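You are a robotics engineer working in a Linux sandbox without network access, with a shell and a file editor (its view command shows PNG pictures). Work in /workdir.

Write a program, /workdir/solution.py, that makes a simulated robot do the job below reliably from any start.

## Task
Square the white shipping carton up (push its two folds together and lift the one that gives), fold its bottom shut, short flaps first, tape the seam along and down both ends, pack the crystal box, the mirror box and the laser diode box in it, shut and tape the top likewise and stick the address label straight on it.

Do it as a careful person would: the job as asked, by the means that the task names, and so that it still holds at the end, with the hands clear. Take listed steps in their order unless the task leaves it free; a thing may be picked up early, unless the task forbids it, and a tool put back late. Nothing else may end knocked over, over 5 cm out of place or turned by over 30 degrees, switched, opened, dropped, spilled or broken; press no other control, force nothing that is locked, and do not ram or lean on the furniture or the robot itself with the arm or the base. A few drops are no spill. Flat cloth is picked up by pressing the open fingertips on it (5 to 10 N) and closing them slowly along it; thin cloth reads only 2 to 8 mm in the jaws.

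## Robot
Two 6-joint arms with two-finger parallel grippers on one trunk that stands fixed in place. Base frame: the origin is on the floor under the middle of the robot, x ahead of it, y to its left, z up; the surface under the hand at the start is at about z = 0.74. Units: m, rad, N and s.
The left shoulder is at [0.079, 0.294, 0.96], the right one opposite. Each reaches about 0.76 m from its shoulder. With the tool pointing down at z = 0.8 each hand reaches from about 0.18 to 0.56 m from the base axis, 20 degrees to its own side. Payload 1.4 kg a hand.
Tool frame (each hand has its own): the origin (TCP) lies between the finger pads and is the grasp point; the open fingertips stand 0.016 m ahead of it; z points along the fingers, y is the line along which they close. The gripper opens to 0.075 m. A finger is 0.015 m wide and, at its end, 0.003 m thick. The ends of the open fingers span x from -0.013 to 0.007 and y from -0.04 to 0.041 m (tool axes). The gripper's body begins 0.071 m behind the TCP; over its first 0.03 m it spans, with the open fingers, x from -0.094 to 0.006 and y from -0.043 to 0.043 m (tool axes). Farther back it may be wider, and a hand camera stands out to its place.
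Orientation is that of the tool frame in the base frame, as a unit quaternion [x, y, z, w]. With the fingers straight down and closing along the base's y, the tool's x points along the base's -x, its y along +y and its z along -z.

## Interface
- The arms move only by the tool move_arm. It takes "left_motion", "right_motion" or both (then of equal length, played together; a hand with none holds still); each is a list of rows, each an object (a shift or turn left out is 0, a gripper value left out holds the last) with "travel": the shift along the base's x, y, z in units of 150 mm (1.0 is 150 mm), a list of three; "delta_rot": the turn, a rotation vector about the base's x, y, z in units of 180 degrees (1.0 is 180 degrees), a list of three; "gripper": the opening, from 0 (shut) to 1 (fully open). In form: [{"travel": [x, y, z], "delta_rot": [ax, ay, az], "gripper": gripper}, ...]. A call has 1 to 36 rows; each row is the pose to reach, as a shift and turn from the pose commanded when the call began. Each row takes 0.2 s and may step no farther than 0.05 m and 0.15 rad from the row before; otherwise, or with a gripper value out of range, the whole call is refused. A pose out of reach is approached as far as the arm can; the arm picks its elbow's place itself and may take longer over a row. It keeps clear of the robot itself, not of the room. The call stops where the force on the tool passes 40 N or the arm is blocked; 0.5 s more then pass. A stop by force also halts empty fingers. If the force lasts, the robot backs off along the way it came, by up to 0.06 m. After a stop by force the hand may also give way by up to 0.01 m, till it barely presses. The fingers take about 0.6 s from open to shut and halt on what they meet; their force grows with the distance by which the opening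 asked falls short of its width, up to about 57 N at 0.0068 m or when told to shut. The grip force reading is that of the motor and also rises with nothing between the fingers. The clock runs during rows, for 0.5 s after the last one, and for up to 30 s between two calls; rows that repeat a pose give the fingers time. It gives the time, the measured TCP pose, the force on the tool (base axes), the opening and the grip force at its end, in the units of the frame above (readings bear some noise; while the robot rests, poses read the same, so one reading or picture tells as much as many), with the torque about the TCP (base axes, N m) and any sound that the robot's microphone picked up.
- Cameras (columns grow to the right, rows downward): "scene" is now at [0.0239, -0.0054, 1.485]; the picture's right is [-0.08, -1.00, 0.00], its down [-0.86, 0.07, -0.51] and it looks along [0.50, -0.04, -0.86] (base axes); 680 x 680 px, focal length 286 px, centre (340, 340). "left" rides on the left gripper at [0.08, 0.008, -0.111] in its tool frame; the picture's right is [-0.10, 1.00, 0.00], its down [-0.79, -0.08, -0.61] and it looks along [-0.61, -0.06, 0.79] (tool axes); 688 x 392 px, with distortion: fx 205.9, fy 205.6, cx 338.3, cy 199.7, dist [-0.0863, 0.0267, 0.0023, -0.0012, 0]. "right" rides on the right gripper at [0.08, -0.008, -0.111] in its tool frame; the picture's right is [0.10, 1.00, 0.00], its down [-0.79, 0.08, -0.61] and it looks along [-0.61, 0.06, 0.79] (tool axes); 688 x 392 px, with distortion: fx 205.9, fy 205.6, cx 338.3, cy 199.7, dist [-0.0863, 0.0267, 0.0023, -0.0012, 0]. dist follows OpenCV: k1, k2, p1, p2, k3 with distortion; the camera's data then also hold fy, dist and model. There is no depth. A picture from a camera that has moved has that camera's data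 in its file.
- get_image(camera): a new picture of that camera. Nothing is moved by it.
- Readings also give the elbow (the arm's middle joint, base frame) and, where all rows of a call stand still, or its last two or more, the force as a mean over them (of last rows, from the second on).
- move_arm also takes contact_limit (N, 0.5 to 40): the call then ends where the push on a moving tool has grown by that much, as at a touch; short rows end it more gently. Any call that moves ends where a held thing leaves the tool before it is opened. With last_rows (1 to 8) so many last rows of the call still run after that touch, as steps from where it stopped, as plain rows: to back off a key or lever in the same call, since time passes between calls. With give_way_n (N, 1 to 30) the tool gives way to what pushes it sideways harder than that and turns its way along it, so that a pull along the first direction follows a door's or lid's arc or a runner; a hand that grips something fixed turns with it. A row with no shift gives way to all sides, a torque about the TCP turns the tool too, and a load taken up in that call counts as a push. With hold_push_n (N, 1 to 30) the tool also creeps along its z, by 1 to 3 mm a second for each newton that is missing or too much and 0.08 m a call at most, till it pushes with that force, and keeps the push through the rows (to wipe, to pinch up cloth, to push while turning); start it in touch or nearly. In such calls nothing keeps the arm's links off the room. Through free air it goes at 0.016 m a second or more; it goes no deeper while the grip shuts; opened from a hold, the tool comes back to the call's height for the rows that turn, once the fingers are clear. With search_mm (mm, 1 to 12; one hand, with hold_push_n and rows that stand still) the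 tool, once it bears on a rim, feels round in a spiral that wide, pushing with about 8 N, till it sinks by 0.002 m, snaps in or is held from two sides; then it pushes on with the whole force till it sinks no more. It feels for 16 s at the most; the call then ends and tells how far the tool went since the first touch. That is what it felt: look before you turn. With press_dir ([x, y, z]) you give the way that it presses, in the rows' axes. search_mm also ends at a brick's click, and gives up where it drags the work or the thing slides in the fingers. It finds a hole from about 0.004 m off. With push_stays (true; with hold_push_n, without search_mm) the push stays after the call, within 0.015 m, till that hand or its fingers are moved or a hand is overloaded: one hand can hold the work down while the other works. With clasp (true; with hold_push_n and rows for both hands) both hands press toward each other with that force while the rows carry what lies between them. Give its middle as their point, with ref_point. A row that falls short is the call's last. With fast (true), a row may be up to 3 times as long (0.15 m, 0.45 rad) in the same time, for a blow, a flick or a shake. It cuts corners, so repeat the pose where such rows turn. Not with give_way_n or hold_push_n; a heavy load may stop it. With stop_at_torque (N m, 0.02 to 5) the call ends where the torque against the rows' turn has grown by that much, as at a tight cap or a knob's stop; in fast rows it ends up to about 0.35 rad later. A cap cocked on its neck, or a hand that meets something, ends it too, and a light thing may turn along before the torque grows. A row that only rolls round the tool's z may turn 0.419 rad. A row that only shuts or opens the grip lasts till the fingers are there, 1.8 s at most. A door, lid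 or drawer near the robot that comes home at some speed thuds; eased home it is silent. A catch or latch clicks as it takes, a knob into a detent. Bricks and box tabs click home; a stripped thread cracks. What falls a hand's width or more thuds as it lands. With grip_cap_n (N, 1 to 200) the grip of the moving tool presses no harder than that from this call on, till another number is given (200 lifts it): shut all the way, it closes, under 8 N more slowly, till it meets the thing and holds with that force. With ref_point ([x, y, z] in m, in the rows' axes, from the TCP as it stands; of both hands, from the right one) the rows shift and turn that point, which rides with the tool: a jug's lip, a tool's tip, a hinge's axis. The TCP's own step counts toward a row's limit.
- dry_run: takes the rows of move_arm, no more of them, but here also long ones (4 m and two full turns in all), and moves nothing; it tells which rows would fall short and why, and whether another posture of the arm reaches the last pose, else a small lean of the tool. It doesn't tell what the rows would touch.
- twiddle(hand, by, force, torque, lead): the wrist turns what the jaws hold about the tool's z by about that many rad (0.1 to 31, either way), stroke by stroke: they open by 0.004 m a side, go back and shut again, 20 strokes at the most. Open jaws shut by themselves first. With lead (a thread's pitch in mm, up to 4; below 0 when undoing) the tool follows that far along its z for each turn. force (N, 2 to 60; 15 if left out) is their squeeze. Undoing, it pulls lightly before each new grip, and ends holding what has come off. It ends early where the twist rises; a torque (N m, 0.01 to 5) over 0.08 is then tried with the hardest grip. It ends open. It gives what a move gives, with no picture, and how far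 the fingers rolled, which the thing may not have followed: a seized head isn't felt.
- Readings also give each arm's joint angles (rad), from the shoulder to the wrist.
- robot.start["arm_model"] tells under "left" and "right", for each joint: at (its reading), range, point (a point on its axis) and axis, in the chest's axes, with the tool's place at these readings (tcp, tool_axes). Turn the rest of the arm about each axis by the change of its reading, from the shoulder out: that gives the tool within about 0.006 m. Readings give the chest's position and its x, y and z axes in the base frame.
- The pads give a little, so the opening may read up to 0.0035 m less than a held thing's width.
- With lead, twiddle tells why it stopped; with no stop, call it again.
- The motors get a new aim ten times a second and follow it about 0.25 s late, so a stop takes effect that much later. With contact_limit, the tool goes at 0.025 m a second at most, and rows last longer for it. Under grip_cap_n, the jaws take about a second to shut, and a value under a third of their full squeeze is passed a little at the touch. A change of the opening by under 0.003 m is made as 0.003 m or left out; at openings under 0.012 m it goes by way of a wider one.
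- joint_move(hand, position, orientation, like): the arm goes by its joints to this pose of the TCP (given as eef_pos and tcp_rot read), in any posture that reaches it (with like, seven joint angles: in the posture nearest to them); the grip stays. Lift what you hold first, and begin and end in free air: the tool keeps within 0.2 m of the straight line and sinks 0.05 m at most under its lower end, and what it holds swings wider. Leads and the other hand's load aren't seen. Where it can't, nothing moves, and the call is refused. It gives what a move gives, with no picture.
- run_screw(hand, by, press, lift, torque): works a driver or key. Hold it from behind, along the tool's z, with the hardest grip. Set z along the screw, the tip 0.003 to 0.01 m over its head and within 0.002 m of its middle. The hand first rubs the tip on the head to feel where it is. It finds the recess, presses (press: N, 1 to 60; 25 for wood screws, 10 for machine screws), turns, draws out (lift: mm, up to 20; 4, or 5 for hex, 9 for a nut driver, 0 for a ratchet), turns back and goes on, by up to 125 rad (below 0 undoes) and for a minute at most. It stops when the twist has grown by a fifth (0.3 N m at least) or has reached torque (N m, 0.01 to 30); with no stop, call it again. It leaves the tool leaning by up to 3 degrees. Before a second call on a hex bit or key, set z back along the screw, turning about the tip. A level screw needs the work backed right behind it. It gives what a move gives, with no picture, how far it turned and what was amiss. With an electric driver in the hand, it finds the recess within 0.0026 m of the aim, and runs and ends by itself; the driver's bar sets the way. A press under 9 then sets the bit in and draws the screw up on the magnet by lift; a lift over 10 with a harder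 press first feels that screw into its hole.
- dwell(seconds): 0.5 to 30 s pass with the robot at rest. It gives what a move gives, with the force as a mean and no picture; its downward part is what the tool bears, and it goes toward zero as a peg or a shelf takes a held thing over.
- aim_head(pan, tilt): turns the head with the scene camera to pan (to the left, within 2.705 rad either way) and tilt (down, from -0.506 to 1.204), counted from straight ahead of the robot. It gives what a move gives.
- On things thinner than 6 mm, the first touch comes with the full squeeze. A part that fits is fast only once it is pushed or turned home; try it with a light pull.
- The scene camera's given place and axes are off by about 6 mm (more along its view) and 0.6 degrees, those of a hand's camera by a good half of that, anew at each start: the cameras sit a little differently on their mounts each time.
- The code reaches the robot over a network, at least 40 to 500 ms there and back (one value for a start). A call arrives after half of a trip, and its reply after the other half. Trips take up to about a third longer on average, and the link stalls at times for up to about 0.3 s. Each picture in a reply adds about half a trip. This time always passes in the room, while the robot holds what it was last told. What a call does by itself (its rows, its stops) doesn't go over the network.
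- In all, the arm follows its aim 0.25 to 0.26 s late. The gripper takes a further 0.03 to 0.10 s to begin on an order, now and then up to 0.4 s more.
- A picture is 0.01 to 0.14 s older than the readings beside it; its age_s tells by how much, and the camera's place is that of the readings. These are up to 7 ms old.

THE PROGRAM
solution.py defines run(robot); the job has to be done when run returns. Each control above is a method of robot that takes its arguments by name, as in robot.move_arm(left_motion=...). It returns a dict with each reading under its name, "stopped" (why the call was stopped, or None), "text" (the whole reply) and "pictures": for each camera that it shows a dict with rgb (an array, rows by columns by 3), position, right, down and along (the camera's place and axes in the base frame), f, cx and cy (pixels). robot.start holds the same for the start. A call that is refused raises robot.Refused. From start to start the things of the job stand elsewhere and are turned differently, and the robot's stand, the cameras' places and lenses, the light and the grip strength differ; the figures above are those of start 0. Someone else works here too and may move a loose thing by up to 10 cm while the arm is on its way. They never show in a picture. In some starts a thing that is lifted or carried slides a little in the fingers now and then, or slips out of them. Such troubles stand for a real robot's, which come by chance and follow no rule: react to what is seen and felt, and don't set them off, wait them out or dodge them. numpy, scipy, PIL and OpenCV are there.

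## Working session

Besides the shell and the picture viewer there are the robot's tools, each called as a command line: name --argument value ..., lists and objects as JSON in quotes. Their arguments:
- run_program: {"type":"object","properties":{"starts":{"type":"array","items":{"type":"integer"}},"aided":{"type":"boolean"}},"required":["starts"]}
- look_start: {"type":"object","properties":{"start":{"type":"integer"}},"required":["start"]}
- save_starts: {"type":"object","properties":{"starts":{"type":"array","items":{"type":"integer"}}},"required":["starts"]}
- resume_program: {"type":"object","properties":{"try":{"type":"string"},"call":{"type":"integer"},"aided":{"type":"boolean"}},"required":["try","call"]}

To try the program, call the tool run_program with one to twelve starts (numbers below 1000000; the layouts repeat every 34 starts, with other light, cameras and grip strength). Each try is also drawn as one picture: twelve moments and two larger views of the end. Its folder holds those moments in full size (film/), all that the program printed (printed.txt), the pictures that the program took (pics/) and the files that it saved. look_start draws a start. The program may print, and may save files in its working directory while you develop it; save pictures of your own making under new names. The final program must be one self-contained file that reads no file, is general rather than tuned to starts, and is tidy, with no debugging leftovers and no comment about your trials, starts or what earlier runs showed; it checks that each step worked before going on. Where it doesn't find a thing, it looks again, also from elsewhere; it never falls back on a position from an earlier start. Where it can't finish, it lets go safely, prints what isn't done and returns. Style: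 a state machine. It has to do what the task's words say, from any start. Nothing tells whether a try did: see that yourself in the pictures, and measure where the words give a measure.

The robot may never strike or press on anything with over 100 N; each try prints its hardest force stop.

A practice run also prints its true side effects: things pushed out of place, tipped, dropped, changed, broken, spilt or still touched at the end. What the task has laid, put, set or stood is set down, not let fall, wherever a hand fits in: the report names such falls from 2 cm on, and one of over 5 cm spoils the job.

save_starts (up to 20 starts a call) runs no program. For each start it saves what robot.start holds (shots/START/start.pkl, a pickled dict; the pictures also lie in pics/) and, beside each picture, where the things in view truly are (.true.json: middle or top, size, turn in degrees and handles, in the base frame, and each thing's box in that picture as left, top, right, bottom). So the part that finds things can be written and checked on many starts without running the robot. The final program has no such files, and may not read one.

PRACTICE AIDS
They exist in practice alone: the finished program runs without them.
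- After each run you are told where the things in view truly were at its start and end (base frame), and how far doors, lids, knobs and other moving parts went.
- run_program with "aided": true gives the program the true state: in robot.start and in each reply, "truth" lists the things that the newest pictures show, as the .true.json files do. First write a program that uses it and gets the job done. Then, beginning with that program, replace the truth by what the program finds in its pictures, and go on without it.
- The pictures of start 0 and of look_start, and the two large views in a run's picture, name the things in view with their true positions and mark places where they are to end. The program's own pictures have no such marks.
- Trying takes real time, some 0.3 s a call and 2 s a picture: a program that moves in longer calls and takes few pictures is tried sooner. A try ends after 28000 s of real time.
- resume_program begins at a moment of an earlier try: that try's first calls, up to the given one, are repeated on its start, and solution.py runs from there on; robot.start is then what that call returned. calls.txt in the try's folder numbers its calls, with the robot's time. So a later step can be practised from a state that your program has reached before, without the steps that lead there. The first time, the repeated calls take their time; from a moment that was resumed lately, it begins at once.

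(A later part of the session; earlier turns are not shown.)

```bash
cd /workdir; cat src/64_tape.py src/69_machine.py src/50_hands.py
```

```text
    # ------------------------------------------------------------ taping

    def hold_down(self, rim, z=.004, grip=.04, lean=0., force=(0, 0, -9)):
        """The left fingertips on both sides of the seam."""
        return pushing('left', over(rim, 'left', (0, HOLD_Y, z), 48, grip, lean), rim.R @ force)

    def brace(self, rim, off=0., force=(0, 0, 0)):
        """The left hand astride the carton's left edge: one fingertip on the top, the other behind the end wall."""
        middle = np.array([0, LONG - .03 * cos(36) + off, .004 - .03 * sin(36) + off])
        return pushing('left', at(rim(middle), rim.R @ ori(-90, 36, -90), .06, [-.003, 0, .016]), rim.R @ force)

    def take_brace(self, rim):
        self.arms.move(by_joints=True, left=[self.brace(rim, .045)])
        self.arms.move(.012, left=[self.brace(rim, .005), self.brace(rim, 0, (0, -1, -8))])

    def shut_flaps(self, rim):
        """Presses both long flaps down; then the left hand spreads its fingers over the seam and holds them alone."""
        arms = self.arms

        def tip(hand, angle, off=0.):
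            return on_long_flap(rim, hand, angle, HOLD_Y - .065 * (hand == 'right'), off)

        arms.move(by_joints=True, **{h: [raised(tip(h, 25, .015), .04, 0.)] for h in HANDS})
        arms.move(.02, **{h: [tip(h, 25, .015)] for h in HANDS})
        self.bend(**{h: [pushing(h, tip(h, a), rim.R @ flap_force(-s * X, a) * share)
                         for a, share in ((35, .2), (50, .5), (65, .8), (80, 1), (90, 1.4))] for h, s in SIDE.items()})
        arms.move(.01, hold=2, left=[self.hold_down(rim, .007, lean=10, force=(0, 0, -6)), self.hold_down(rim)])
        arms.shift(.02, right=[rim.R @ [0, -.01, .03], rim.R @ [0, -.14, .08]])
        self.home('right')

    def roller(self, rim, point, lean, force=(0, 0, 0)):
        """The waypoint that has the gun's roller at a point of the carton, its handle leaning back along the seam."""
        p, R = self.held
        R_tool = rim.R @ rot(X, lean) @ np.column_stack([-Z, -Y, -X]) @ R.T
        way = at(rim(point), R_tool, None, p + R @ ROLLER)
        return pushing('right', self.bearing_gun(way), rim.R @ force, p + R @ ROLLER)

    def bearing_gun(self, way):
        return pushing('right', way, GUN_WEIGHT * Z, self.held[0] + self.held[1] @ GUN_MIDDLE)

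    def sight_gun(self):
        self.held = refit_held([self.eyes.look(), self.eyes.look('right')], GUN, self.arms.pose('right'), self.held)
        log('    held', self.held and (np.round(self.held[0] * 1e3), np.round(np.degrees(rotvec(self.held[1] @ np.diag([1, -1, -1]))), 1)))
        if self.held is None:
            raise Failed('the tape gun is not in the hand')

    def roll(self, rim, inward, points, lean):
        """Feels for a face with the roller, presses it on, and rolls it through the points, steering out what it misses them by.

        Gives the waypoint at which the roller is off the face again.
        """
        arms, shift, depth = self.arms, np.zeros(3), -.012
        steps = [(points[0], force) for force in (0, 0, 1.5, 2, 3.5, ROLLING_FORCE)] + [(point, ROLLING_FORCE) for point in points[1:]]
        for point, force in steps:
            point = np.array(point) + depth * inward
            against = {'left': [self.brace(rim, 0, (0, -1 - force, -8))]} if inward[1] else {}
            arms.move(.008, .05, right=[self.roller(rim, point + shift, lean, force * inward)], **against)
            miss = rim.local(arms.point('right', self.held[0] + self.held[1] @ ROLLER)) - point
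            if force:
                depth += miss @ inward
                miss -= miss @ inward * inward
            shift = np.clip(shift - (.6 if force else 1) * miss, -.03, .03)
            log('    roll', np.round(point * 1e3), force, np.round(miss * 1e3), np.round(depth * 1e3), np.round(shift * 1e3), arms.heard)
            if np.linalg.norm(miss) > .035 or depth > .03:
                raise Failed('the roller has left its track')
        return self.roller(rim, point + shift - .02 * inward, lean)

    def tape(self):
        """Lays a strip from past the seam's middle to its right end and down that wall, and draws it off."""
        arms, rim = self.arms, self.find_carton('shut' if self.strips else 'loose')
        if self.strips:
            self.take_brace(rim)
        else:
            self.shut_flaps(rim)
        place = self.take_gun(True)
        via = [self.bearing_gun(way) for way in (raised(place, .03), raised(place, .15), (self.spot(.05, -.345, .29), ori(self.spot.yaw + 40, 40)))]
        rim = self.find_carton('shut')
        arms.move(.015, right=via[:1])
        self.way_back['right'] = via[::-1] + [place]
        arms.move(.03, .11, hold=1, right=via[1:] + [self.roller(rim, (0, -.16, .05), 18), self.roller(rim, (0, -.04, .05), 10)])
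        self.sight_gun()
        wall, top = -LONG - ROLLER_RADIUS, .004 + ROLLER_RADIUS
        off = self.roll(rim, -Z, [(0, y, top) for y in (.016, 0, -.017, -.034, -.051, -.068, -.085, -.099)], 8)
        if not self.strips:
            arms.shift(.02, left=[.02 * Z, rim.R @ [0, .04, .06]])
            self.take_brace(rim)
        arms.move(.012, .05, right=[off, self.roller(rim, (0, wall - .012, top + .01), 14), self.roller(rim, (0, wall - .014, -.01), 18)])
        self.sight_gun()
        off = self.roll(rim, Y, [(0, wall, z) for z in (-.012, -.026, -.04, -.054, -.062)], 18)
        arms.move(.012, .05, right=[off], left=[self.brace(rim, 0, (0, 0, -10))])
        arms.move(.02, .08, right=[self.roller(rim, (0, -.2, .04), 18)])
        self.put_back('right')
        arms.move(.02, left=[self.brace(rim, .005), self.brace(rim, .045)])
        self.home()
        return self.check_tape

    def check_tape(self):
        """Looks for the strip on the seam's right half and on the end wall below it."""
        rim = self.find_carton('loose')
        seam = self.eyes.look().share('tape', rim(spread(.008, (-.1, -.005), .004)))
        self.arms.move(by_joints=True, hold=1, right=[(rim(-.01, -.2, .03), rim.R @ ori(75, 30), OPEN)])
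        wall = self.eyes.look('right').share('tape', rim(spread(.008, (-LONG, -LONG), (-.035, -.008))))
        self.home('right')
        log('    taped', seam, wall)
        if min(seam, wall) < .75:
            return self.tape
        self.strips += 1
        return self.turn_carton if self.strips == 1 else self.tip_over if self.end == 'bottom' else self.return_gun

    def turn_carton(self):
        """Turns the carton end for end, in two strokes, with a hand at each of two opposite corners."""
        arms, rim = self.arms, self.find_carton('shut')
        done = rim.yaw - self.spot.yaw
        if done > 172:
            self.carton = Frame(*rim.p[:2], rim.yaw - 180)
            return self.tape
        outward, end = (X, 110) if done < 70 else (-Y, 180)
        stages = [Frame(*(rim.p + t * (self.stand(self.end).p - rim.p))[:2], rim.yaw + t * (end - done), rim.p[2]) for t in np.linspace(0, 1, 12)]
        arms.move(by_joints=True, **{h: [raised(peg(rim, h, s * outward, .016), .08, 0.)] for h, s in SIDE.items()})
        arms.move(.02, **{h: [peg(rim, h, s * outward, .016)] for h, s in SIDE.items()})
        arms.move(.012, .08, hold=1, **{h: [peg(stage, h, s * outward, -.002) for stage in stages] for h, s in SIDE.items()})
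        arms.move(.015, **{h: [peg(stages[-1], h, s * outward, .014), raised(peg(stages[-1], h, s * outward, .014), .08)] for h, s in SIDE.items()})
        self.home()
        self.carton = Frame(*stages[-1].pose)
        return self.turn_carton

    def tip_over(self):
        """Lifts the carton between both hands and lays it on its far wall, with the open end toward the robot."""
        arms, start = self.arms, self.carton_at('bottom', 'shut', .035)
        end = Frame(*self.spot(.005, STANDS['packing'][1] - .005)[:2], self.spot.yaw)

        def carried(*steps):
            return {h: [clasp(Frame(*(start.pose + roll / 90 * (end.pose - start.pose)), TABLE + height), h, roll, off, force)
                        for roll, height, off, force in steps] for h in HANDS}

        arms.move(by_joints=True, **carried((20, .19, .03, 0)))
        arms.move(.015, **carried((0, .126, .018, 0), (0, .126, .005, 0)))
        arms.move(.006, hold=1, **carried((0, .126, 0, 7)))
        arms.move(.012, .06, **carried((0, .138, 0, 7), (15, .154, 0, 7), (30, .16, 0, 7), (45, .156, 0, 7), (60, .143, 0, 7)))
        if arms.miss(*HANDS) > .018:
            raise Failed('the carton has slipped from between the hands')
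        arms.move(.012, .06, **carried((75, .12, 0, 7), (90, .088, 0, 7)))
        arms.move(.005, hold=1, **carried((90, .077, 0, 7)))
        arms.move(.012, **carried((90, .079, .01, 0), (80, .11, .025, 0), (55, .2, .035, 0)))
        self.home()
        return self.check_tipped

    def check_tipped(self):
        if find_tube(self.eyes.look(), self.spot, True) is None:
            return self.tip_over
        self.end, self.strips = 'top', 0
        return self.stand_up

    # ------------------------------------------------------------ packing

    def pack(self):
        """Sets the next box down on the carton's floor."""
        name = next(n for n in PACKING if n in self.boxes)
        arms, (along, halfway, (x, y, pitch, slant)), (_, width, height) = self.arms, PACKING[name], BOXES[name][1]
        self.carton_at('packing', 'up', .012)
        _, grasp = self.take_box(name, pitch, along, [(self.carton, standing_parts(RIM['top'], 'up')[0].corners)])
        arms.move(.025, left=[raised(grasp, .06)])
        self.find_carton('up')
        over_it, way_in = in_carton(self.carton, 0, .02, .25, 27, 15), in_carton(self.carton, *halfway[:2], .1, *halfway[2:])
        down = in_carton(self.carton, x, y, FLOOR + height - BOX_DEPTH + width / 2 * sin(slant), pitch, slant)
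        beside = in_carton(self.carton, -.04, .22, .245, 27, 15)
        self.way_back['left'].insert(0, beside)
        arms.move(.03, by_joints=True, left=[beside, over_it])
        self.check_hold('left', name, width)
        self.way_back['left'][:0] = [way_in, over_it]
        arms.move(.012, .06, left=[way_in])
        arms.track(3., 0, .008, .05, left=[way_in, raised(down, .04), raised(down, .012)])
        arms.move(.005, hold=1, left=[pushing('left', down, -1.5 * Z)])
        if arms.pose('left')[0][2] - down[0][2] > .045:
            raise Failed(f'the {name} does not go down into the carton')
        self.way_back['left'], arms.carrying = None, False
        arms.move(.005, hold=3, squeeze=200, left=[(down[0] + (arms.pose('left')[0] - down[0]) * Z, down[1], width + .01)])
        arms.move(.012, .06, left=[raised(down, .045), way_in, over_it])
        return self.check_packing

    def check_packing(self):
        """Looks into the carton; the boxes that don't show there are still to be packed."""
        if self.arms.point('left', TIP)[1] > self.carton.p[1] + LONG:
            self.find_carton('up')
        self.arms.move(.03, by_joints=True, hold=1, left=[in_carton(self.carton, -.01, .06, .245, 30, 15), in_carton(self.carton, -.01, -.03, .225, 36, 15)])
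        views = [self.eyes.look('left')]
        self.arms.move(.03, by_joints=True, left=[in_carton(self.carton, -.04, .2, .24, 27, 15)])
        self.home('left')
        views.append(self.eyes.look())
        self.boxes = {name: box for name, box in self.boxes.items() if not any(shows_inside(v, self.carton, name) for v in views)}
        return self.pack if self.boxes else self.fold_short_flaps

    # ------------------------------------------------------------ finishing

    def return_gun(self):
        self.gun = self.search('tape gun', find_gun, 'right')
        if self.gun.off(self.gun_home) < .02 and abs(wrap(self.gun.yaw - self.gun_home.yaw)) < 7:
            return self.stick_label
        self.lay_gun(self.take_gun(False), self.gun_home)
        return self.return_gun

    def take_label(self):
        """Pinches the label's free end and draws it off the feeder."""
        arms, label = self.arms, self.search('address label', find_label, 'left')
        stations = ((-.1, .09), (-.084, .012), (-.05, .003), (-.07, .015), (-.1, .033), (-.1, .15))
        path = arms.easiest('left', [[(label(x, 0, LABEL_HEIGHT + z), ori(label.yaw, pitch, -90)) for x, z in stations] for pitch in (68, 60, 52)])
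        arms.move(by_joints=True, left=[(*path[0], .04)])
        arms.move(.02, left=path[1:2])
        arms.track(4., 1, .01, left=path[1:3])
        arms.fingers('left', 0., 20)
        arms.move(.008, left=path[3:5])
        arms.move(.025, left=path[5:])
        if self.eyes.look('left').share('white', label(spread((-.015, .045), .028, LABEL_HEIGHT))) > .5:
            raise Failed('the label is still on the feeder')

    def stick_label(self):
        """Lays the label's hanging end on the top; the right hand holds it there while the left lets go, and pats it down."""
        arms = self.arms
        self.find_carton('shut')
        self.take_label()
        place = self.label_place(self.find_carton('shut'))

        def holding(y, z, grip=None):
            return at(place(0, y, z), place.R @ ori(-90, 62, -90), grip)

        def patting(y, z, grip=None, force=0.):
            return pushing('right', over(place, 'right', (0, y, z), 45, grip), -force * Z)

        arms.move(.025, .09, by_joints=True, left=[holding(.012, .11)], right=[patting(-.13, .06, .04)])
        arms.move(.008, hold=1, left=[holding(y, z) for y, z in ((.012, .06), (.02, .045), (.026, .03), (.03, .015))])
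        arms.move(.02, right=[patting(-.045, .03)])
        arms.move(.008, hold=1, right=[patting(-.045, .004), patting(-.04, 0, force=7)])
        arms.move(.005, hold=2, squeeze=200, left=[holding(.03, .017, .014)])
        arms.move(.006, left=[holding(.065, .02), holding(.09, .04)])
        self.home('left')
        arms.move(.012, right=[patting(-.04, .015)])
        for grip, places in ((.02, np.linspace(-.04, .048, 7)), (.052, np.linspace(.048, -.05, 8))):
            arms.move(.008, right=[way for y in places for way in (patting(y, .012, grip), patting(y, .002), patting(y, 0, force=7),
                                                                  patting(y, 0, force=7), patting(y, .002), patting(y, .012))])
        arms.move(right=[patting(-.13, .07)])
        self.home('right')
        return self.check_label

    @staticmethod
    def label_place(rim):
        return Frame(*rim(LABEL_SHIFT, 0)[:2], rim.yaw, rim.p[2] + .004)

    def check_label(self):
        """The label shows where it covers the tape, and its edge there tells whether it is straight."""
        place, view = self.label_place(self.find_carton('shut')), self.eyes.look()
        if view.share('tape', place(spread((-.028, -.012), .035, 0))) > .4:
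            return self.stick_label
        edge = [Part(block(*LABEL_HALF[::-1], (0,)), 'white', 'tape')]
        askew = fit([(view, edge, lambda v: Frame(*v, place.p[2]))], place.pose, [.015, .015, 8])[0][2] - place.yaw
        log('    askew', askew)
        if abs(askew) > 7:
            print(f'Not done: the label is askew by {abs(askew):.0f} degrees.')
        return None
    # ------------------------------------------------------------ the machine

    def recover(self):
        """Eases off, puts back what is still held and withdraws, so that a state can begin anew."""
        for hand in reversed(HANDS):
            for step in (self.ease_off, self.put_back, self.home):
                try:
                    step(hand)
                except (Failed, self.robot.Refused) as trouble:
                    print(f'{step.__name__}: {trouble}')

    def run(self):
        checks = {self.square_up: self.check_square, self.stand_up: self.check_standing, self.tape: self.check_tape,
                  self.tip_over: self.check_tipped, self.pack: self.check_packing, self.stick_label: self.check_label}
        state, entries, failures = self.survey, {}, {}
        while state:
            key = state.__name__, self.end
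            entries[key] = entries.get(key, 0) + 1
            if entries[key] > MOST_ENTRIES or failures.get(key, 0) > MOST_FAILURES:
                return print(f'Not done: {key[0]} ({self.end}) and all that follows it.')
            try:
                state = state()
            except (Failed, self.robot.Refused) as trouble:
                print(f'{key[0]}: {trouble}')
                failures[key] = failures.get(key, 0) + 1
                self.recover()
                state = checks.get(state, state)
        print('The job is at its end.')


def run(robot):
    Job(robot).run()


# ---------------------------------------------------------------- handling

HOME = {'left': (np.array([.24, .31, 1.]), ori(0, 5)), 'right': (np.array([.22, -.48, 1.]), ori(-45, 5))}
LOOKOUTS = {hand: [(np.array([x, s * y - .1, z]), ori(s * yaw, pitch, s * roll)) for x, y, z, yaw, pitch, roll in (
    (.33, .3, .89, -45, 10, 0), (.35, .19, .9, -88, 45, 0), (.4, .12, .89, -40, 35, 60), (.33, .06, .92, 0, 5, 0),
    (.4, .12, .89, -40, 35, -70))] for hand, s in SIDE.items()}
SEARCH_POSES = {hand: [(np.array([x, s * y, .98]), ori(s * yaw, 0)) for x, y, yaw in poses] for hand, s, poses in (
    ('left', 1, ((.3, .25, 0), (.3, .15, -45))), ('right', -1, ((.3, .4, 0), (.2, .5, 70))))}


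def raised(way, height, grip=None):
    return way[0] + height * Z, way[1], grip


def backed(way, distance, grip=None):
    return way[0] - distance * way[1][:, 2], way[1], grip


def leaning(hand, point, lean):
    """The turn that tips a hanging tool away from the hand's shoulder."""
    return rot(np.cross(point - shoulder(hand), Z), lean)


def moved(way, old, new):
    """The waypoint that stands to the new frame as this one does to the old."""
    return (new(old.local(way[0])), new.R @ old.R.T @ way[1], *way[2:])


class Handling:
    """What the states of the job have in common: looking for things, taking them up and setting them down."""

    def __init__(self, robot):
        self.robot, self.arms = robot, Arms(robot)
        self.eyes, self.way_back = Eyes(robot, self.arms), {h: None for h in HANDS}

    def home(self, *hands):
        hands = hands or HANDS
        self.arms.move(.045, .14, by_joints=True, hold=1, **{h: [HOME[h]] for h in hands})
        self.arms.resync(*hands)

    def search(self, what, find, hand):
        """Looks for a thing with the scene camera, and then with the hand out of its way and with the hand's own."""
        found = find(self.eyes.look())
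        for way in SEARCH_POSES[hand]:
            if found is None:
                self.arms.move(by_joints=True, hold=1, **{hand: [way]})
                found = find(self.eyes.look()) or find(self.eyes.look(hand))
                self.home(hand)
        if found is None:
            raise Failed(f'the {what} is not to be seen')
        return found

    def choose(self, hand, paths, solids):
        """The first of the paths that is easy to reach and clear of the solids, or else the nearest to that."""
        return max(paths, key=lambda path: min(self.arms.margin(hand, path) / .1, clearance(path, solids) / .008, 1.))

    def take(self, hand, what, parts, frame, grasp, width, squeeze, hover=.085):
        """Grips a thing from above, after a last look at it from there. Gives its frame and the grasp."""
        arms = self.arms
        arms.move(by_joints=True, **{hand: [raised(grasp, hover + .05, OPEN)]})
        arms.move(hold=1, **{hand: [raised(grasp, hover)]})
        seen = refine(self.eyes.look(hand), parts, frame)
        if seen is None:
            raise Failed(f'the {what} is no longer where it was')
        grasp = moved(grasp, frame, seen)
        arms.move(.014, hold=1, **{hand: [raised(grasp, .04, min(width + .03, OPEN)), grasp]})
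        arms.fingers(hand, 0., squeeze)
        self.way_back[hand] = [raised(grasp, .12), raised(grasp, .03), grasp]
        self.check_hold(hand, what, width)
        arms.carrying = True
        return seen, grasp

    def check_hold(self, hand, what, width):
        if abs(self.arms.gap(hand) - width + .002) > .007:
            raise Failed(f'the {what} is not in the fingers')

    def let_go(self, hand, width, rise=.1):
        self.way_back[hand], self.arms.carrying = None, False
        self.arms.fingers(hand, min(width + .022, OPEN), 200)
        self.arms.shift(.025, **{hand: [.04 * Z, rise * Z]})

    def holds(self, hand):
        return self.way_back[hand] is not None and self.arms.gap(hand) > .008

    def ease_off(self, hand):
        """Takes the load off a hand and draws it back and up, out of whatever it touches."""
        arms = self.arms
        arms.shift(.01, **{hand: [0 * Z]})
        if not self.holds(hand):
            self.way_back[hand] = None
            arms.fingers(hand, min(arms.gap(hand) + .012, OPEN), 200)
        back = .03 * Z - .04 * arms.pose(hand)[1][:, 2]
        arms.shift(.015, **{hand: [back * [0, 0, 1] if self.holds(hand) else back, back + .04 * Z]})

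    def put_back(self, hand):
        if self.holds(hand):
            self.arms.move(.025, .09, **{hand: self.way_back[hand][:-1]})
            self.arms.move(.008, hold=1, **{hand: self.way_back[hand][-1:]})
            self.let_go(hand, self.arms.gap(hand))
        self.way_back[hand] = None
        self.arms.carrying = any(self.way_back.values())
```

```bash
cd /workdir; cat src/30_view.py; cat dev/harness.py dev/build.py
```

```text
# ---------------------------------------------------------------- seeing

def ramp(value, low, high):
    return np.clip((value - low) / (high - low), 0, 1)


def sample(image, uv):
    flat = np.asarray(uv, np.float32).reshape(-1, np.shape(uv)[-2], 2)
    out = cv2.remap(image, flat[..., 0], flat[..., 1], cv2.INTER_LINEAR, borderMode=cv2.BORDER_CONSTANT)
    return out.reshape(np.shape(uv)[:-1] + image.shape[2:])


def block(x, y, z):
    """The corners of a box with the given ranges; a single number is a half width."""
    x, y = ((-v, v) if np.isscalar(v) else v for v in (x, y))
    return np.array([[a, b, c] for a in x for b in y for c in z], float)


def spread(x, y, z):
    """Points spread evenly through a block."""
    corners = block(x, y, np.ravel(z))
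    return corners.min(0) + np.ptp(corners, axis=0) * np.array(list(np.ndindex(6, 6, 6))) / 5


def disc(x, y, radius, heights):
    return np.array([[x + radius * cos(a), y + radius * sin(a), z] for a in range(0, 360, 20) for z in heights])


class Part:
    """A convex part of a thing, told by the colours inside and outside its outline.

    Where the outline runs inside the hull of `hidden`, something may cover it, and it isn't used.
    """

    def __init__(self, corners, inside, outside, hidden=None):
        self.corners, self.inside, self.outside, self.hidden = corners, inside, outside, hidden


def camera_pose(shot, mount):
    """The place and axes of a camera that is shifted and turned by mount from where it is said to be."""
    R = Rotation.from_matrix(np.column_stack([shot[k] for k in ('right', 'down', 'along')])).as_matrix()
    return np.array(shot['position']) + R @ mount[:3], R @ turn(mount[3:])


class View:
    """A picture with its camera."""

    def __init__(self, shot, p, R):
        self.shot, self.rgb, self.p, self.R = shot, np.asarray(shot['rgb'], np.float32), p, R
        self.focal = np.array([shot['f'], shot.get('fy', shot['f'])], float)
        self.centre = np.array([shot['cx'], shot['cy']], float) - .5
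        self.dist = np.array(shot.get('dist', np.zeros(5)), float)
        self.colours = {}

    def as_from(self, p, R):
        """Moves points so that they show in this view as they would from another place and axes."""
        return lambda points: self.p + (points - p) @ R @ self.R.T

    def px(self, points):
        c = (np.asarray(points) - self.p) @ self.R
        xy = c[..., :2] / np.maximum(c[..., 2:], 1e-3)
        if self.dist.any():
            k1, k2, p1, p2, k3 = self.dist
            x, y = xy[..., 0], xy[..., 1]
            r2 = x * x + y * y
            k = 1 + r2 * (k1 + r2 * (k2 + r2 * k3))
            xy = np.stack([x * k + 2 * p1 * x * y + p2 * (r2 + 2 * x * x), y * k + p1 * (r2 + 2 * y * y) + 2 * p2 * x * y], -1)
        return xy * self.focal + self.centre

    def ground(self, uv, z):
        """The points at height z that are seen at these pixels."""
        K = np.array([[self.focal[0], 0, self.centre[0]], [0, self.focal[1], self.centre[1]], [0, 0, 1]])
        xy = cv2.undistortPoints(np.asarray(uv, float).reshape(-1, 1, 2), K, self.dist).reshape(-1, 2)
        rays = np.column_stack([xy, np.ones(len(xy))]) @ self.R.T
        return self.p + rays * ((z - self.p[2]) / rays[:, 2:])

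    def sort_colours(self, white, wood):
        """Makes a map from 0 to 1 for each colour that matters, given how the card and the table look."""
        r, g, b = np.moveaxis((self.rgb + 4) / (white + 4), 2, 0)
        wr, wg, wb = (wood + 4) / (white + 4)
        pale = np.log(b / r / (wb / wr)) / np.log(wr / wb)
        tint = np.log(g / r) - (1 - np.clip(pale, -1, 1)) * np.log(wg / wr)
        neutral = ramp(pale, .35, .65) * ramp(pale, 1.6, 1.35) * ramp(abs(tint), .25, .15)
        self.colours = {
            'white': neutral * ramp(g, .42, .54),
            'dark': ramp(pale, .4, .65) * ramp(np.maximum(np.maximum(r, g), b), .5, .38) * ramp(abs(tint), .35, .2),
            'wood': ramp(pale, .6, .35) * ramp(abs(tint), .3, .2) * ramp(r / wr, .3, .45),
            'bare': ramp(abs(pale), .3, .2) * ramp(abs(tint), .12, .07) * ramp(r / wr, .55, .68),
            'tape': ramp(pale, .2, -.15) * ramp(g / r, .35, .45) * ramp(r, .25, .35),
            'red': ramp(g / r, .56, .42) * ramp(b / g, .5, .7) * ramp(r, .15, .25),
            'green': ramp(g / np.maximum(r, b), 1.15, 1.4),
            'blue': ramp(b / np.maximum(r, g), 1.2, 1.5) * ramp(b, .2, .3),
            'any': np.ones_like(r)}
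        self.colours = {k: v.astype(np.float32) for k, v in self.colours.items()}
        return self

    def map(self, colour):
        return 1 - self.colours[colour[4:]] if colour.startswith('not ') else self.colours[colour]

    def share(self, colour, points):
        """How much of the points, given in the base frame, shows this colour."""
        return float(sample(self.map(colour), self.px(points)).mean())

    def outline(self, part, place, spacing=4.):
        """Points on the part's outline, in its own frame, and the outward directions in the picture."""
        if ((place(part.corners) - self.p) @ self.R[:, 2]).min() < .01:
            return np.zeros((0, 3)), np.zeros((0, 2))
        uv = self.px(place(part.corners))
        hull = cv2.convexHull(uv.astype(np.float32), returnPoints=False)[:, 0]
        ends = np.roll(hull, -1)
        along = np.concatenate([[0], np.cumsum(np.linalg.norm(uv[ends] - uv[hull], axis=1))])
        stations = np.linspace(0, along[-1], int(np.clip(along[-1] / spacing, 24, 140)), endpoint=False) + .3
        edge = np.searchsorted(along, stations) - 1
        t = ((stations - along[edge]) / np.diff(along)[edge])[:, None]
        a, b = part.corners[hull[edge]], part.corners[ends[edge]]
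        points = a + t * (b - a)
        here = self.px(place(points))
        normals = (self.px(place(points + .01 * (b - a))) - here)[:, ::-1] * [1, -1]
        normals /= np.linalg.norm(normals, axis=1)[:, None]
        normals *= np.sign(((here - uv.mean(0)) * normals).sum(1))[:, None]
        free = ((here > 0) & (here < self.rgb.shape[1::-1])).all(1)
        if part.hidden is not None:
            cover = cv2.convexHull(self.px(place(part.hidden)).astype(np.float32))
            free &= [cv2.pointPolygonTest(cover, tuple(map(float, q)), False) < 0 for q in here + 1.5 * normals]
        return points[free], normals[free]

    def edges(self, part, uv, normals, reach):
        """For each outline point, the part's edge within reach along the normal, and whether there is one."""
        steps = np.arange(-reach - 2.5, reach + 2.51, .5)
        lines = uv[:, None] + steps[None, :, None] * normals[:, None]
        across = normals[:, None, ::-1] * [1, -1]
        rgb = sum(sample(self.rgb, lines + k * across) for k in (-1, 0, 1)) / 3
        strength = np.linalg.norm(rgb[:, 7:-3] - rgb[:, 3:-7], axis=2)
        if self.colours:
            inside, outside = sample(self.map(part.inside), lines), sample(self.map(part.outside), lines)
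            fitting = np.maximum(inside[:, :-10], inside[:, 2:-8]) * np.maximum(outside[:, 10:], outside[:, 8:-2])
        else:
            fitting = np.ones_like(strength)
        steps, best = steps[5:-5], (strength * fitting).argmax(1)
        peak = np.take_along_axis(strength, best[:, None], 1)
        weight = np.maximum(strength - .6 * peak, 0) * (abs(steps - steps[best][:, None]) < 1.6)
        offset = (weight * steps).sum(1) / (weight.sum(1) + 1e-9)
        found = (peak[:, 0] > 12) & (fitting[np.arange(len(best)), best] > .4) & (abs(offset) < reach - .4)
        return uv + offset[:, None] * normals, found

    def locate(self, parts, near, radius, turns, step=.008, gap=3.):
        """Finds a thing that stands within radius of a place, turned by one of the angles from it.

        Gives its frame and the share of its outline that was found.
        """
        grid = np.arange(-radius, radius + 1e-9, step)
        shifts = np.array([[x, y, 0] for x in grid for y in grid if np.hypot(x, y) <= radius + step])
        soft = {k: cv2.blur(self.map(k), (3, 3)) for part in parts for k in (part.inside, part.outside)}
        candidates = []
        for angle in turns:
            frame, score = Frame(*near.p[:2], near.yaw + angle), np.zeros(len(shifts))
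            for part in parts:
                points, normals = self.outline(part, frame, 9.)
                if len(points):
                    uv = self.px(frame(points) + shifts[:, None])
                    score += (sample(soft[part.inside], uv - gap * normals) * sample(soft[part.outside], uv + gap * normals)).sum(1)
            candidates.append((score.max(), frame.pose + shifts[score.argmax()]))
        candidates.sort(key=lambda c: -c[0])
        pose, share = max((fit([(self, parts, lambda v: Frame(*v))], guess, [.03, .03, 15]) for _, guess in candidates[:3]),
                          key=lambda fitted: fitted[1])
        return Frame(*pose), share

    def patches(self, colour, z, least_area):
        """The middles, at height z, of the patches of a colour that lie within the arms' range, largest first."""
        count, _, stats, middles = cv2.connectedComponentsWithStats((self.colours[colour] > .5).astype(np.uint8))
        found = []
        for size, middle in zip(stats[1:, cv2.CC_STAT_AREA], middles[1:]):
            point = self.ground(middle, z)[0]
            area = size * ((point - self.p) @ self.R[:, 2]) ** 2 / self.focal.prod()
            if area > least_area and min(np.linalg.norm((point - shoulder(h))[:2]) for h in HANDS) < .75:
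                found.append((area, point))
        return sorted(found, key=lambda patch: -patch[0])



def fit(cases, guess, spread, reaches=(6, 4, 2.5)):
    """Refines the numbers for which, in each case (view, parts, place), place(numbers) lays the parts on their edges.

    Gives the numbers and the share of the outlines that was found.
    """
    values, spread, share = np.array(guess, float), np.array(spread, float), 0.
    for reach in reaches:
        seen, total = [], 0
        for view, parts, place in cases:
            marked, placed = [np.zeros((0, 7))], place(values)
            for part in parts:
                points, normals = view.outline(part, placed)
                if len(points):
                    marks, found = view.edges(part, view.px(placed(points)), normals, reach)
                    marked.append(np.column_stack([points, normals, marks])[found])
                total += len(points)
            seen.append(np.concatenate(marked))
        if sum(map(len, seen)) < 6:
            return values, 0.

        def misses(v):
            return np.concatenate([((view.px(place(v)(s[:, :3])) - s[:, 5:]) * s[:, 3:5]).sum(1)
                                   for (view, _, place), s in zip(cases, seen)])

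        def costs(v):
            miss = misses(v) * 6 / reach
            return np.append(np.sign(miss) * np.sqrt(np.log1p(miss ** 2)), (v - guess) / spread)

        values = least_squares(costs, values, x_scale=spread, max_nfev=20).x
        share = np.sum(abs(misses(values)) < 1.2) / total
    return values, share


# ======== development harness (not in the final program)
import pickle as _pk, base64 as _b64, traceback as _tb, sys as _sys
_LOG = open('log.txt', 'w'); _MEM = []; _T = {}; _J = [None]; _N = [0]
def log(*a): print(*a, file=_LOG, flush=True)
def _trs():
    T = {k.replace('white shipping ', ''): v for k, v in _T.items()}; o = ''
    if 'carton' in T: t = T['carton']; o += f"C{t['centre']} y{t['yaw']:.0f} t{t['tilt']}"
    A = {k.split()[1][:2] + k.split()[2][0]: t['now'] for k, t in T.items() if 'now' in t}
    if 'carton right wall' in T and 'carton' in T and abs(T['carton right wall']['centre'][2] - t['centre'][2]) > .001: o += f" rz{T['carton right wall']['centre'][2]}"
    if 'baw' in A: o += f" w{180 - A['baw']:.0f}"
    if 'address label' in T and 'label' in _who(): t = T['address label']; return f"L{t['centre']} y{t['yaw']} t{t.get('tilt')} " + o[:22]
    for k in sorted(A, key=lambda k: k[::-1]):
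        if k[2] != 'w' and abs(A[k]) > 2.5 and not (_J[0].end == 'top' and k[2] == 'b' and abs(A[k] - 90) < 2): o += f' {k}={A[k]:.0f}'
    return o
def _trc():
    t = _T.get('white shipping carton')
    if not t: return ''
    c = np.array(t['centre']); yaw = t['yaw'] + 90
    if t['tilt'] > 45: c = c + rot(Z, yaw) @ [.0765, 0, 0]
    return f"T({c[0]:.3f},{c[1]:.3f},{yaw:.1f})"
def _ff(f): return 'None' if f is None else f'({f.p[0]:.3f},{f.p[1]:.3f},{f.yaw:.1f})'
class _Rob:
    def __init__(s, r): s.r = r; s.start = r.start; s.Refused = r.Refused; s.t = r.start['time_s']
    def __getattr__(s, k):
        f = getattr(s.r, k)
        def g(**kw):
            o = f(**kw); _N[0] += 1; s.t = o.get('time_s', s.t)
            if o.get('truth'): _T.update({t['name']: t for t in o['truth']})
            if k == 'get_image' and KEEP: _PICS.append(dict(t=s.t, cam=kw['camera'], pic=o['pictures'][kw['camera']], truth=dict(_T), who=_who(), read={k: v for k, v in _J[0].arms.last.items() if k.startswith(('left_', 'right_'))}))
            return o
        return g
_PICS = []
def _who():
    f = _sys._getframe(2); L = []
    while f:
        if isinstance(f.f_locals.get('self'), Handling) and f.f_code.co_name not in ('run', 'w'): L.append(f'{f.f_code.co_name}:{f.f_lineno}')
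        f = f.f_back
    return '<'.join(L[:2])
_mv = Arms.move
def _move(s, *a, **k):
    try: _mv(s, *a, **k)
    finally:
        o = f'  {_N[0]} [{s.robot.t:.0f}] {_who()}'
        for h in HANDS:
            if h in k:
                p, R = s.pose(h); g = s.goal[h]
                o += f" {h[0]} e{np.round((p - g[0]) * 1e3).astype(int).tolist()} a{np.degrees(np.linalg.norm(rotvec(R @ g[1].T))):.0f} F{np.round(s.push(h)).astype(int).tolist()} g{s.gap(h) * 1e3:.0f} m{np.degrees(s.margin(h, [g])):.0f}"
        if s.carrying:
            for n, t in _T.items():
                for h in HANDS:
                    if _J[0].way_back[h] and ('gun' in n) == (h == 'right') and 'carton' not in n and 'label' not in n:
                        p, R = s.pose(h); c = R.T @ (np.array(t['centre']) - p)
                        if np.linalg.norm(c) < (.15 if h == 'right' else .04): o += f" H{np.round(c * 1e3).astype(int).tolist()} gf{s.last[h + '_grip_force']:.0f}"
        log(o.replace(', ', ','), s.heard, s.last['stopped'] or '', '|', _trs())
Arms.move = _move
def _spy(name):
    f = globals()[name]
    def w(*a, **k):
        o = f(*a, **k); log('  ?', name, *[x for x in a if isinstance(x, (str, int, float))], _ff(o) if o is None or isinstance(o, Frame) else (_ff(o[0]), np.round(o[1], 1).tolist()), _trc()); return o
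    globals()[name] = w
for _n in [n for n in list(globals()) if n.startswith('find_') or n == 'refine']: _spy(_n)
def _wrap_state(name):
    f = getattr(Job, name)
    def w(self):
        _MEM.append(dict(call=_N[0], state=name, job={k: (('F', *v.pose) if isinstance(v, Frame) else {n: ('F', *b.pose) for n, b in v.items()} if k == 'boxes' else v) for k, v in vars(self).items() if k not in ('robot', 'arms', 'eyes', 'survey')},
                         arms={k: v for k, v in vars(self.arms).items() if k not in ('robot', 'last')}, eyes={k: v for k, v in vars(self.eyes).items() if k not in ('robot', 'arms')}))
        _MEM[-1] = _pk.loads(_pk.dumps(_MEM[-1])); _pk.dump(_MEM, open('memo.pkl', 'wb'))
        log(f'== {name} {self.end} call {_N[0]} t {self.robot.t:.0f} |', _trs())
        if STOP and name == STOP[0] and self.end == STOP[1] and self.strips >= STOP[2] and len(_MEM) > 1: return None
        try: return f(self)
        except Exception as e: log('!!', name, repr(e)); raise
    w.__name__ = name; setattr(Job, name, w)
for _n in STATES: _wrap_state(_n)
def run(robot):
    j = _J[0] = Job(_Rob(robot))
    if RESUME:
        m = _pk.loads(_b64.b64decode(RESUME)); _N[0] = m['call']; un = lambda v: Frame(*v[1:]) if isinstance(v, tuple) and isinstance(v[0], str) else {n: un(b) for n, b in v.items()} if isinstance(v, dict) else v
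        vars(j).update({k: un(v) for k, v in m['job'].items()}); vars(j.arms).update(m['arms']); vars(j.eyes).update(m['eyes']); j.survey = getattr(j, m['state'])
    try: j.run()
    except Exception: log(_tb.format_exc()); print(_tb.format_exc()[-600:])
    log('END', _trs(), {h: np.round(np.r_[np.degrees(e[:6]), e[6:] * 1e3], 1).tolist() for h, e in j.arms.error.items()})
    if KEEP: _pk.dump(_PICS, open('pics.pkl', 'wb'))
"""build.py [final] [stop=state,end,strips] [keep] [resume=RUN:state[:nth]]"""
import sys,glob,re,pickle,base64,py_compile
src=''.join(open(f).read() for f in sorted(glob.glob('/workdir/src/*.py'))); A=dict((a.split('=')+[''])[:2] for a in sys.argv[1:])
if 'final' not in A:
    states=sorted(set(re.findall(r'(?:return|else|state =) self\.(\w+)(?![\w(\[.])',src))&set(re.findall(r'def (\w+)\(self\):',src))|{'survey'}); res=None
    stop=(A['stop'].split(',')+['bottom',0][len(A['stop'].split(','))-1:]) if 'stop' in A else None
    if stop: stop[2]=int(stop[2])
    if 'resume' in A:
        r=A['resume'].split(':'); d=glob.glob(f'/workdir/runs/{r[0]}')[0]; M=[m for m in pickle.load(open(d+'/memo.pkl','rb')) if m['state']==r[1]]; m=M[int(r[2]) if len(r)>2 else 0]; m['state']=A.get('as',m['state'])
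        res=base64.b64encode(pickle.dumps(m)).decode(); print('resume',r[0],'call',m['call'])
    src+=f'\nSTATES={states}\nSTOP={stop}\nKEEP={"keep" in A}\nRESUME={res!r}\n'+open('/workdir/dev/harness.py').read()
open('/workdir/solution.py','w').write(src); py_compile.compile('/workdir/solution.py',doraise=True)
```

```bash
cd /workdir; cat src/40_things.py; ls; ls runs | tail -20
```

```text
# ---------------------------------------------------------------- the things

PLATFORM = block((-.0705, .1555), .4047, (.893,))
LONG, WIDE, WALL, FLAP = .1115, .078, .051, .075
BOXES = {'mirror box': ('red', (.05, .05, .035)), 'laser diode box': ('blue', (.065, .045, .03)),
         'crystal box': ('green', (.085, .04, .035))}
FLAT_HALF, FLAT_SHIFT = np.array([.1268, .1833]), .0745
FLAT = [Part(block(*FLAT_HALF, (.0075,)) - block(0, FLAT_HALF[1], (0,))[:, 1:2] * .016 * Z, 'white', 'wood')]
FINGERS = [np.array([[.005, -.001, .016], [.005, .0025, .016], [-.035, 0, -.02], [.006, .0095, -.02]]) * [1, side, 1]
           + side * OPEN / 2 * Y for side in (1, -1)]
HAND_SHAPE = np.array([[x, side * y, z] for side in (1, -1) for x, y, z in (
    (.007, .041, .016), (-.013, .041, .016), (.006, .05, -.02), (-.045, .04, -.02), (.006, .064, -.055),
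    (-.07, .042, -.045), (-.094, .043, -.071), (-.094, 0, -.071), (.095, .02, -.1))])
GUN_SHAPE = block((-.06, .25), (-.045, .085), (0, .058))
FEEDER_SHAPE = block((-.06, .085), .06, (0, .076))
GUN = [Part(block((-.058, .07), (-.008, .012), (.013, .041)), 'red', 'not red'),
       Part(disc(.13, .029, .039, (.05,)), 'red', 'not red')]
LABEL_HALF, LABEL_HEIGHT = np.array([.057, .038]), .075
FEEDER = [Part(block((-.06, .055), LABEL_HALF[1], (LABEL_HEIGHT,)), 'white', 'not white'),
          Part(block((-.025, .083), .059, (0, .071)), 'dark', 'wood', block(*LABEL_HALF + .007, (LABEL_HEIGHT,)))]


def box_parts(name):
    colour, (length, width, height) = BOXES[name]
    return [Part(block(length / 2, width / 2, (0, height)), colour, 'not ' + colour)]


def lying_parts(bottom_shut):
    """The carton on a long wall; once its bottom is shut, that end is toward +x."""
    return [Part(block((-WALL - FLAP, WALL + (.003 if bottom_shut else FLAP)), LONG, (.002, 2 * WIDE - .002)), 'white', 'wood')]


def standing_parts(rim, flaps):
    """The carton with its upper hinges at height rim; its upper flaps are 'up', 'long ones up', 'loose' or 'shut'."""
    body, whole = block(WIDE, LONG, (0, rim)), block(WIDE, LONG, (0, rim + FLAP))
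    if flaps == 'up':
        return [Part(np.r_[block(WIDE, LONG - .001, (0, rim)), block(WIDE - .003, LONG - .003, (rim + FLAP - .001,))], 'white', 'wood')]
    if flaps == 'long ones up':
        long_flaps = [block((side * (WIDE - .003),) * 2, LONG - .004, (rim, rim + FLAP - .001)) for side in (1, -1)]
        return [Part(shape, 'white', 'wood', block(WIDE, LONG - .01, (.02, rim + FLAP - .015))) for shape in (body, *long_flaps)]
    return [Part(body, 'white', 'wood', whole if flaps == 'loose' else None)]


def carry(p, R, old, new):
    """Where a pose gets to that rides with a tool from its old pose to a new one."""
    return new[0] + new[1] @ old[1].T @ (p - old[0]), new[1] @ old[1].T @ R


class Eyes:
    """Takes pictures. The scene camera is trued on the robot's own platform, and the hands on what that camera sees."""

    def __init__(self, robot, arms):
        self.robot, self.arms, self.white, self.wood = robot, arms, None, None
        self.mount = {camera: np.zeros(6) for camera in ('scene', *HANDS)}

    def look(self, camera='scene'):
        shot = self.robot.get_image(camera=camera)['pictures'][camera]
        p, R = camera_pose(shot, self.mount[camera])
        if camera in HANDS:
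            p, R = carry(p, R, self.arms.reading(camera), self.arms.pose(camera))
        view = View(shot, p, R)
        return view if self.white is None else view.sort_colours(self.white, self.wood)

    def true_hand(self, hand, lookouts, landmarks):
        """Finds the arm's error and its camera's mount from how the landmarks and the fingers look from several poses."""
        cases = []
        for way in lookouts:
            self.arms.move(by_joints=True, hold=1, **{hand: [(*way, OPEN)]})
            view, (p, R) = self.look(hand), self.arms.reading(hand)

            def room(v, view=view, said=(p, R), q=joints(hand, p, R)):
                place, axes = tool_pose(hand, q + v[:6])
                return view.as_from(*carry(*camera_pose(view.shot, v[9:]), said, (place + v[6:9], axes)))

            cases += [(view, landmarks, room), (view, [Part(p + finger @ R.T, 'dark', 'not dark') for finger in FINGERS],
                                                lambda v, view=view: view.as_from(*camera_pose(view.shot, v[9:])))]
        values, share = fit(cases, np.zeros(15), np.repeat([.015, .07, .015, .004, .005], 3), (30, 18, 12, 8, 5, 3, 2.5))
        if share < .22:
            raise Failed(f"the {hand} hand's pictures don't agree with the scene camera's")
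        self.arms.error[hand], self.mount[hand] = values[:9], values[9:]
        self.arms.slacken(hand)

    def true_scene(self):
        """Finds the scene camera's mount and learns the colours of the card and the table; gives the picture it took."""
        self.white = None
        view = self.look()
        mount, share = fit([(view, [Part(PLATFORM, 'any', 'any')], lambda v: view.as_from(*camera_pose(view.shot, v)))],
                           np.zeros(6), [.006, .006, .012, .01, .01, .01], (12, 6, 3, 2.5))
        if share > .45:
            self.mount['scene'], view = mount, View(view.shot, *camera_pose(view.shot, mount))
        spots = np.array([[x, y, TABLE] for x in np.arange(.3, .58, .01) for y in np.arange(-.45, .3, .01)])
        rgb = sample(view.rgb, view.px(spots))
        r, g, b = rgb.T + 1
        wood = rgb[(b < .6 * r) & (g > .55 * r) & (g < .88 * r)]
        white = rgb[(b > .66 * r) & (b < 1.1 * r) & (g > np.median(wood[:, 1]))] if len(wood) else []
        if min(len(wood), len(white)) < 20:
            raise Failed('the table with the carton is not in view')
        self.white, self.wood = np.median(white, axis=0), np.median(wood, axis=0)
        return view.sort_colours(self.white, self.wood)


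def find_flat(view):
    """The flat carton's middle, its x across the flaps and its y toward the upper layer's short panel."""
    found = [view.locate(FLAT, Frame(*point[:2], 0), .06, range(0, 180, 6), .012, 4.)
             for _, point in view.patches('white', TABLE, .02)[:4]]
    if not found or max(share for _, share in found) < .6:
        found.append(view.locate(FLAT, Frame(.42, -.15, 0), .25, range(0, 180, 6), .012, 4.))
    frame, share = max(found, key=lambda f: f[1])
    if share < .35:
        return None
    slit = []
    for side in (1, -1):
        strip = [[x, side * y, .01] for y in np.arange(.018, .052, .002) for x in np.r_[-.115:-.06:.006, .06:.115:.006]]
        grey = sample(view.rgb, view.px(frame(strip)))[:, 1].reshape(17, -1).mean(1)
        slit.append(np.median(grey) - grey.min())
    guess = [*frame.p[:2], wrap(frame.yaw + (0 if slit[0] > slit[1] else 180))]
    return Frame(*fit([(view, FLAT, lambda v: Frame(*v))], guess, [.03, .03, 15], (3, 2.5))[0])


def find_tube(view, near, bottom_shut):
    """The carton lying on a long wall: the middle of that wall, and the angle to which the end walls are raised."""
    def place(v):
        return lambda points: Frame(*v[:3])(points + points[:, 2:] * [0, -cos(v[3]), sin(v[3]) - 1])

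    parts = lying_parts(bottom_shut)
    start, _ = view.locate(parts, near, .13, range(-36, 37, 6), .01, 4.)
    values, share = max((fit([(view, parts, place)], [*start.pose + [0, .1 * cos(a), 0], a], [.03, .03, 15, 20], (9, 6, 4, 2.5))
                         for a in ((90,) if bottom_shut else (70, 88))), key=lambda fitted: fitted[1])
    top = sample(view.rgb, view.px(place(values)(spread((-.1, .035), .085, 2 * WIDE))))[:, 1]
    even = np.percentile(top, 10) > .82 * np.percentile(top, 90)
    return (Frame(*values[:3]), values[3]) if share > .3 and even and not is_flat(view, near) else None


def is_flat(view, near):
    return view.locate(FLAT, near, .2, range(-36, 37, 6), .012, 4.)[1] > .55


def find_carton(view, near, rim, flaps, loose):
    """The middle of the standing carton, and the angle between its walls, which may vary as long as it is loose."""
    def place(v):
        return lambda points: Frame(*v[:3])(points + points[:, :1] * [sin(v[3]) - 1, -cos(v[3]), 0] * loose)

    parts = standing_parts(rim, flaps)
    start, _ = view.locate(parts, near, .13, range(-42, 43, 6), .008, 3.)
    values, share = max((fit([(view, parts, place)], [*start.pose, a], [.03, .03, 15, 20], (8, 6, 4, 2.5))
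                         for a in ((60, 75, 90) if loose else (90,))), key=lambda fitted: fitted[1])
    return (Frame(*values[:3]), values[3]) if share > .3 else None


def find_box(view, name, gun):
    colour, (length, width, height) = BOXES[name]
    found = [view.locate(box_parts(name), Frame(*point[:2], 0), .03, range(0, 180, 10), .004, 1.5)
             for area, point in view.patches(colour, TABLE + .7 * height, 2e-4)
             if area < 2 * length * width and np.linalg.norm(gun.local(point) * [.45, 1, 0] - [.025, .01, 0]) > .06][:5]
    frame, share = max(found, key=lambda f: f[1], default=(None, 0))
    return frame if share > .5 else None


def shows_inside(view, carton, name):
    """Whether a box's colour shows through the opening of the upright carton."""
    return view.share(BOXES[name][0], carton(spread(WIDE - .005, LONG - .005, (.01, .04)))) > .005


def find_gun(view):
    """The middle of the tape gun's handle, with x toward its head."""
    found = [view.locate(GUN, Frame(*point[:2], 0), .05, range(0, 360, 8), .007, 2.)
             for _, point in view.patches('red', TABLE + .04, .0012)[:3]]
    frame, share = max(found, key=lambda f: f[1], default=(None, 0))
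    return frame if share > .45 else None


def find_label(view):
    """The label on its feeder, with x from its free end into the feeder."""
    found = [view.locate(FEEDER, Frame(*point[:2], 0), .03, range(0, 360, 8), .005, 2.)
             for area, point in view.patches('white', TABLE + LABEL_HEIGHT, .002) if area < .015][:5]
    frame, share = max(found, key=lambda f: f[1], default=(None, 0))
    return frame if share > .45 else None



def refine(view, parts, frame):
    """The frame of a thing that is expected at about this one, or None if it isn't there. Glare may wash its colour out."""
    for shown in (parts, [Part(part.corners, 'not wood', 'wood') for part in parts]):
        pose, share = fit([(view, shown, lambda v: Frame(*v))], frame.pose, [.015, .015, 8], (14, 8, 4, 2.5))
        if share > .35 and Frame(*pose).off(frame) < .025:
            return Frame(*pose)
    return None


def refit_held(views, parts, tool, held):
    """The place and axes, in the tool's frame, of a thing that may have slid between the pads; None if it isn't there."""
    def pose(v):
        return turn(v[3:]) @ held[0] + v[:3], turn(v[3:]) @ held[1]

    def place(v):
        p, R = pose(v)
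        return lambda points: tool[0] + (p + points @ R.T) @ tool[1].T

    values, share = max((fit([(view, parts, place) for view in views], [0, 0, 0, 0, pivot, 0], [.01, .002, .008, .02, .15, .02], (16, 10, 6, 4, 2.5))
                         for pivot in (-.15, 0, .15)), key=lambda fitted: fitted[1])
    return pose(values) if share > .25 else None


def free_table(view, movable):
    """Gives a function that tells how far points are from the table's edges and from whatever stands on it.

    What lies within the movable sets of corners counts as bare table.
    """
    shades = np.log(cv2.GaussianBlur(view.rgb, (0, 0), 1.2) + 8)
    even = np.linalg.norm(cv2.morphologyEx(shades, cv2.MORPH_GRADIENT, np.ones((3, 3))), axis=2) < .15
    _, labels = cv2.connectedComponents((even & (view.colours['bare'] > .4)).astype(np.uint8), connectivity=4)
    grid = np.stack(np.meshgrid(np.arange(-.4, 1., .005), np.arange(-1., .8, .005), [TABLE], indexing='ij'), -1)[:, :, 0]
    pixels = np.clip(view.px(grid).round().astype(int), 0, np.array(labels.shape[::-1]) - 1)
    near = labels[pixels[130:220, 100:260, 1], pixels[130:220, 100:260, 0]]
    bare = (labels == np.bincount(near[near > 0]).argmax()).astype(np.uint8)
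    table = cv2.fillConvexPoly(np.zeros_like(bare), cv2.convexHull(cv2.findNonZero(bare)), 1)
    for corners in movable:
        hull = cv2.convexHull(view.px(corners).astype(np.int32))
        cv2.polylines(cv2.fillConvexPoly(bare, hull, 1), [hull], True, 1, 18)
    bare = cv2.morphologyEx(bare, cv2.MORPH_CLOSE, np.ones((5, 5))) & table
    distance = .005 * cv2.distanceTransform(bare[pixels[..., 1], pixels[..., 0]], cv2.DIST_L2, 5)
    return lambda points: sample(distance, ((np.reshape(points, (-1, 3)) - grid[0, 0]) / .005)[:, 1::-1])


def clearance(path, solids):
    """How far the open hand stays from solids, each a frame and its corners, at the waypoints of a path."""
    points = np.concatenate([p + HAND_SHAPE @ R.T for p, R, *_ in path])
    return min((np.maximum(corners.min(0) - frame.local(points), frame.local(points) - corners.max(0)).max(1).min()
                for frame, corners in solids), default=1.)
__pycache__
dev
pics
runs
shots
solution.py
src
start0
tab.py
091_start7
091_start9
092_start0
093_start0
093_start11
093_start18
093_start4
093_start7
093_start9
094_start18
094_start21
094_start31
094_start4
094_start7
094_start9
095_start9
096_start21
096_start31
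096_start7
096_start9
```

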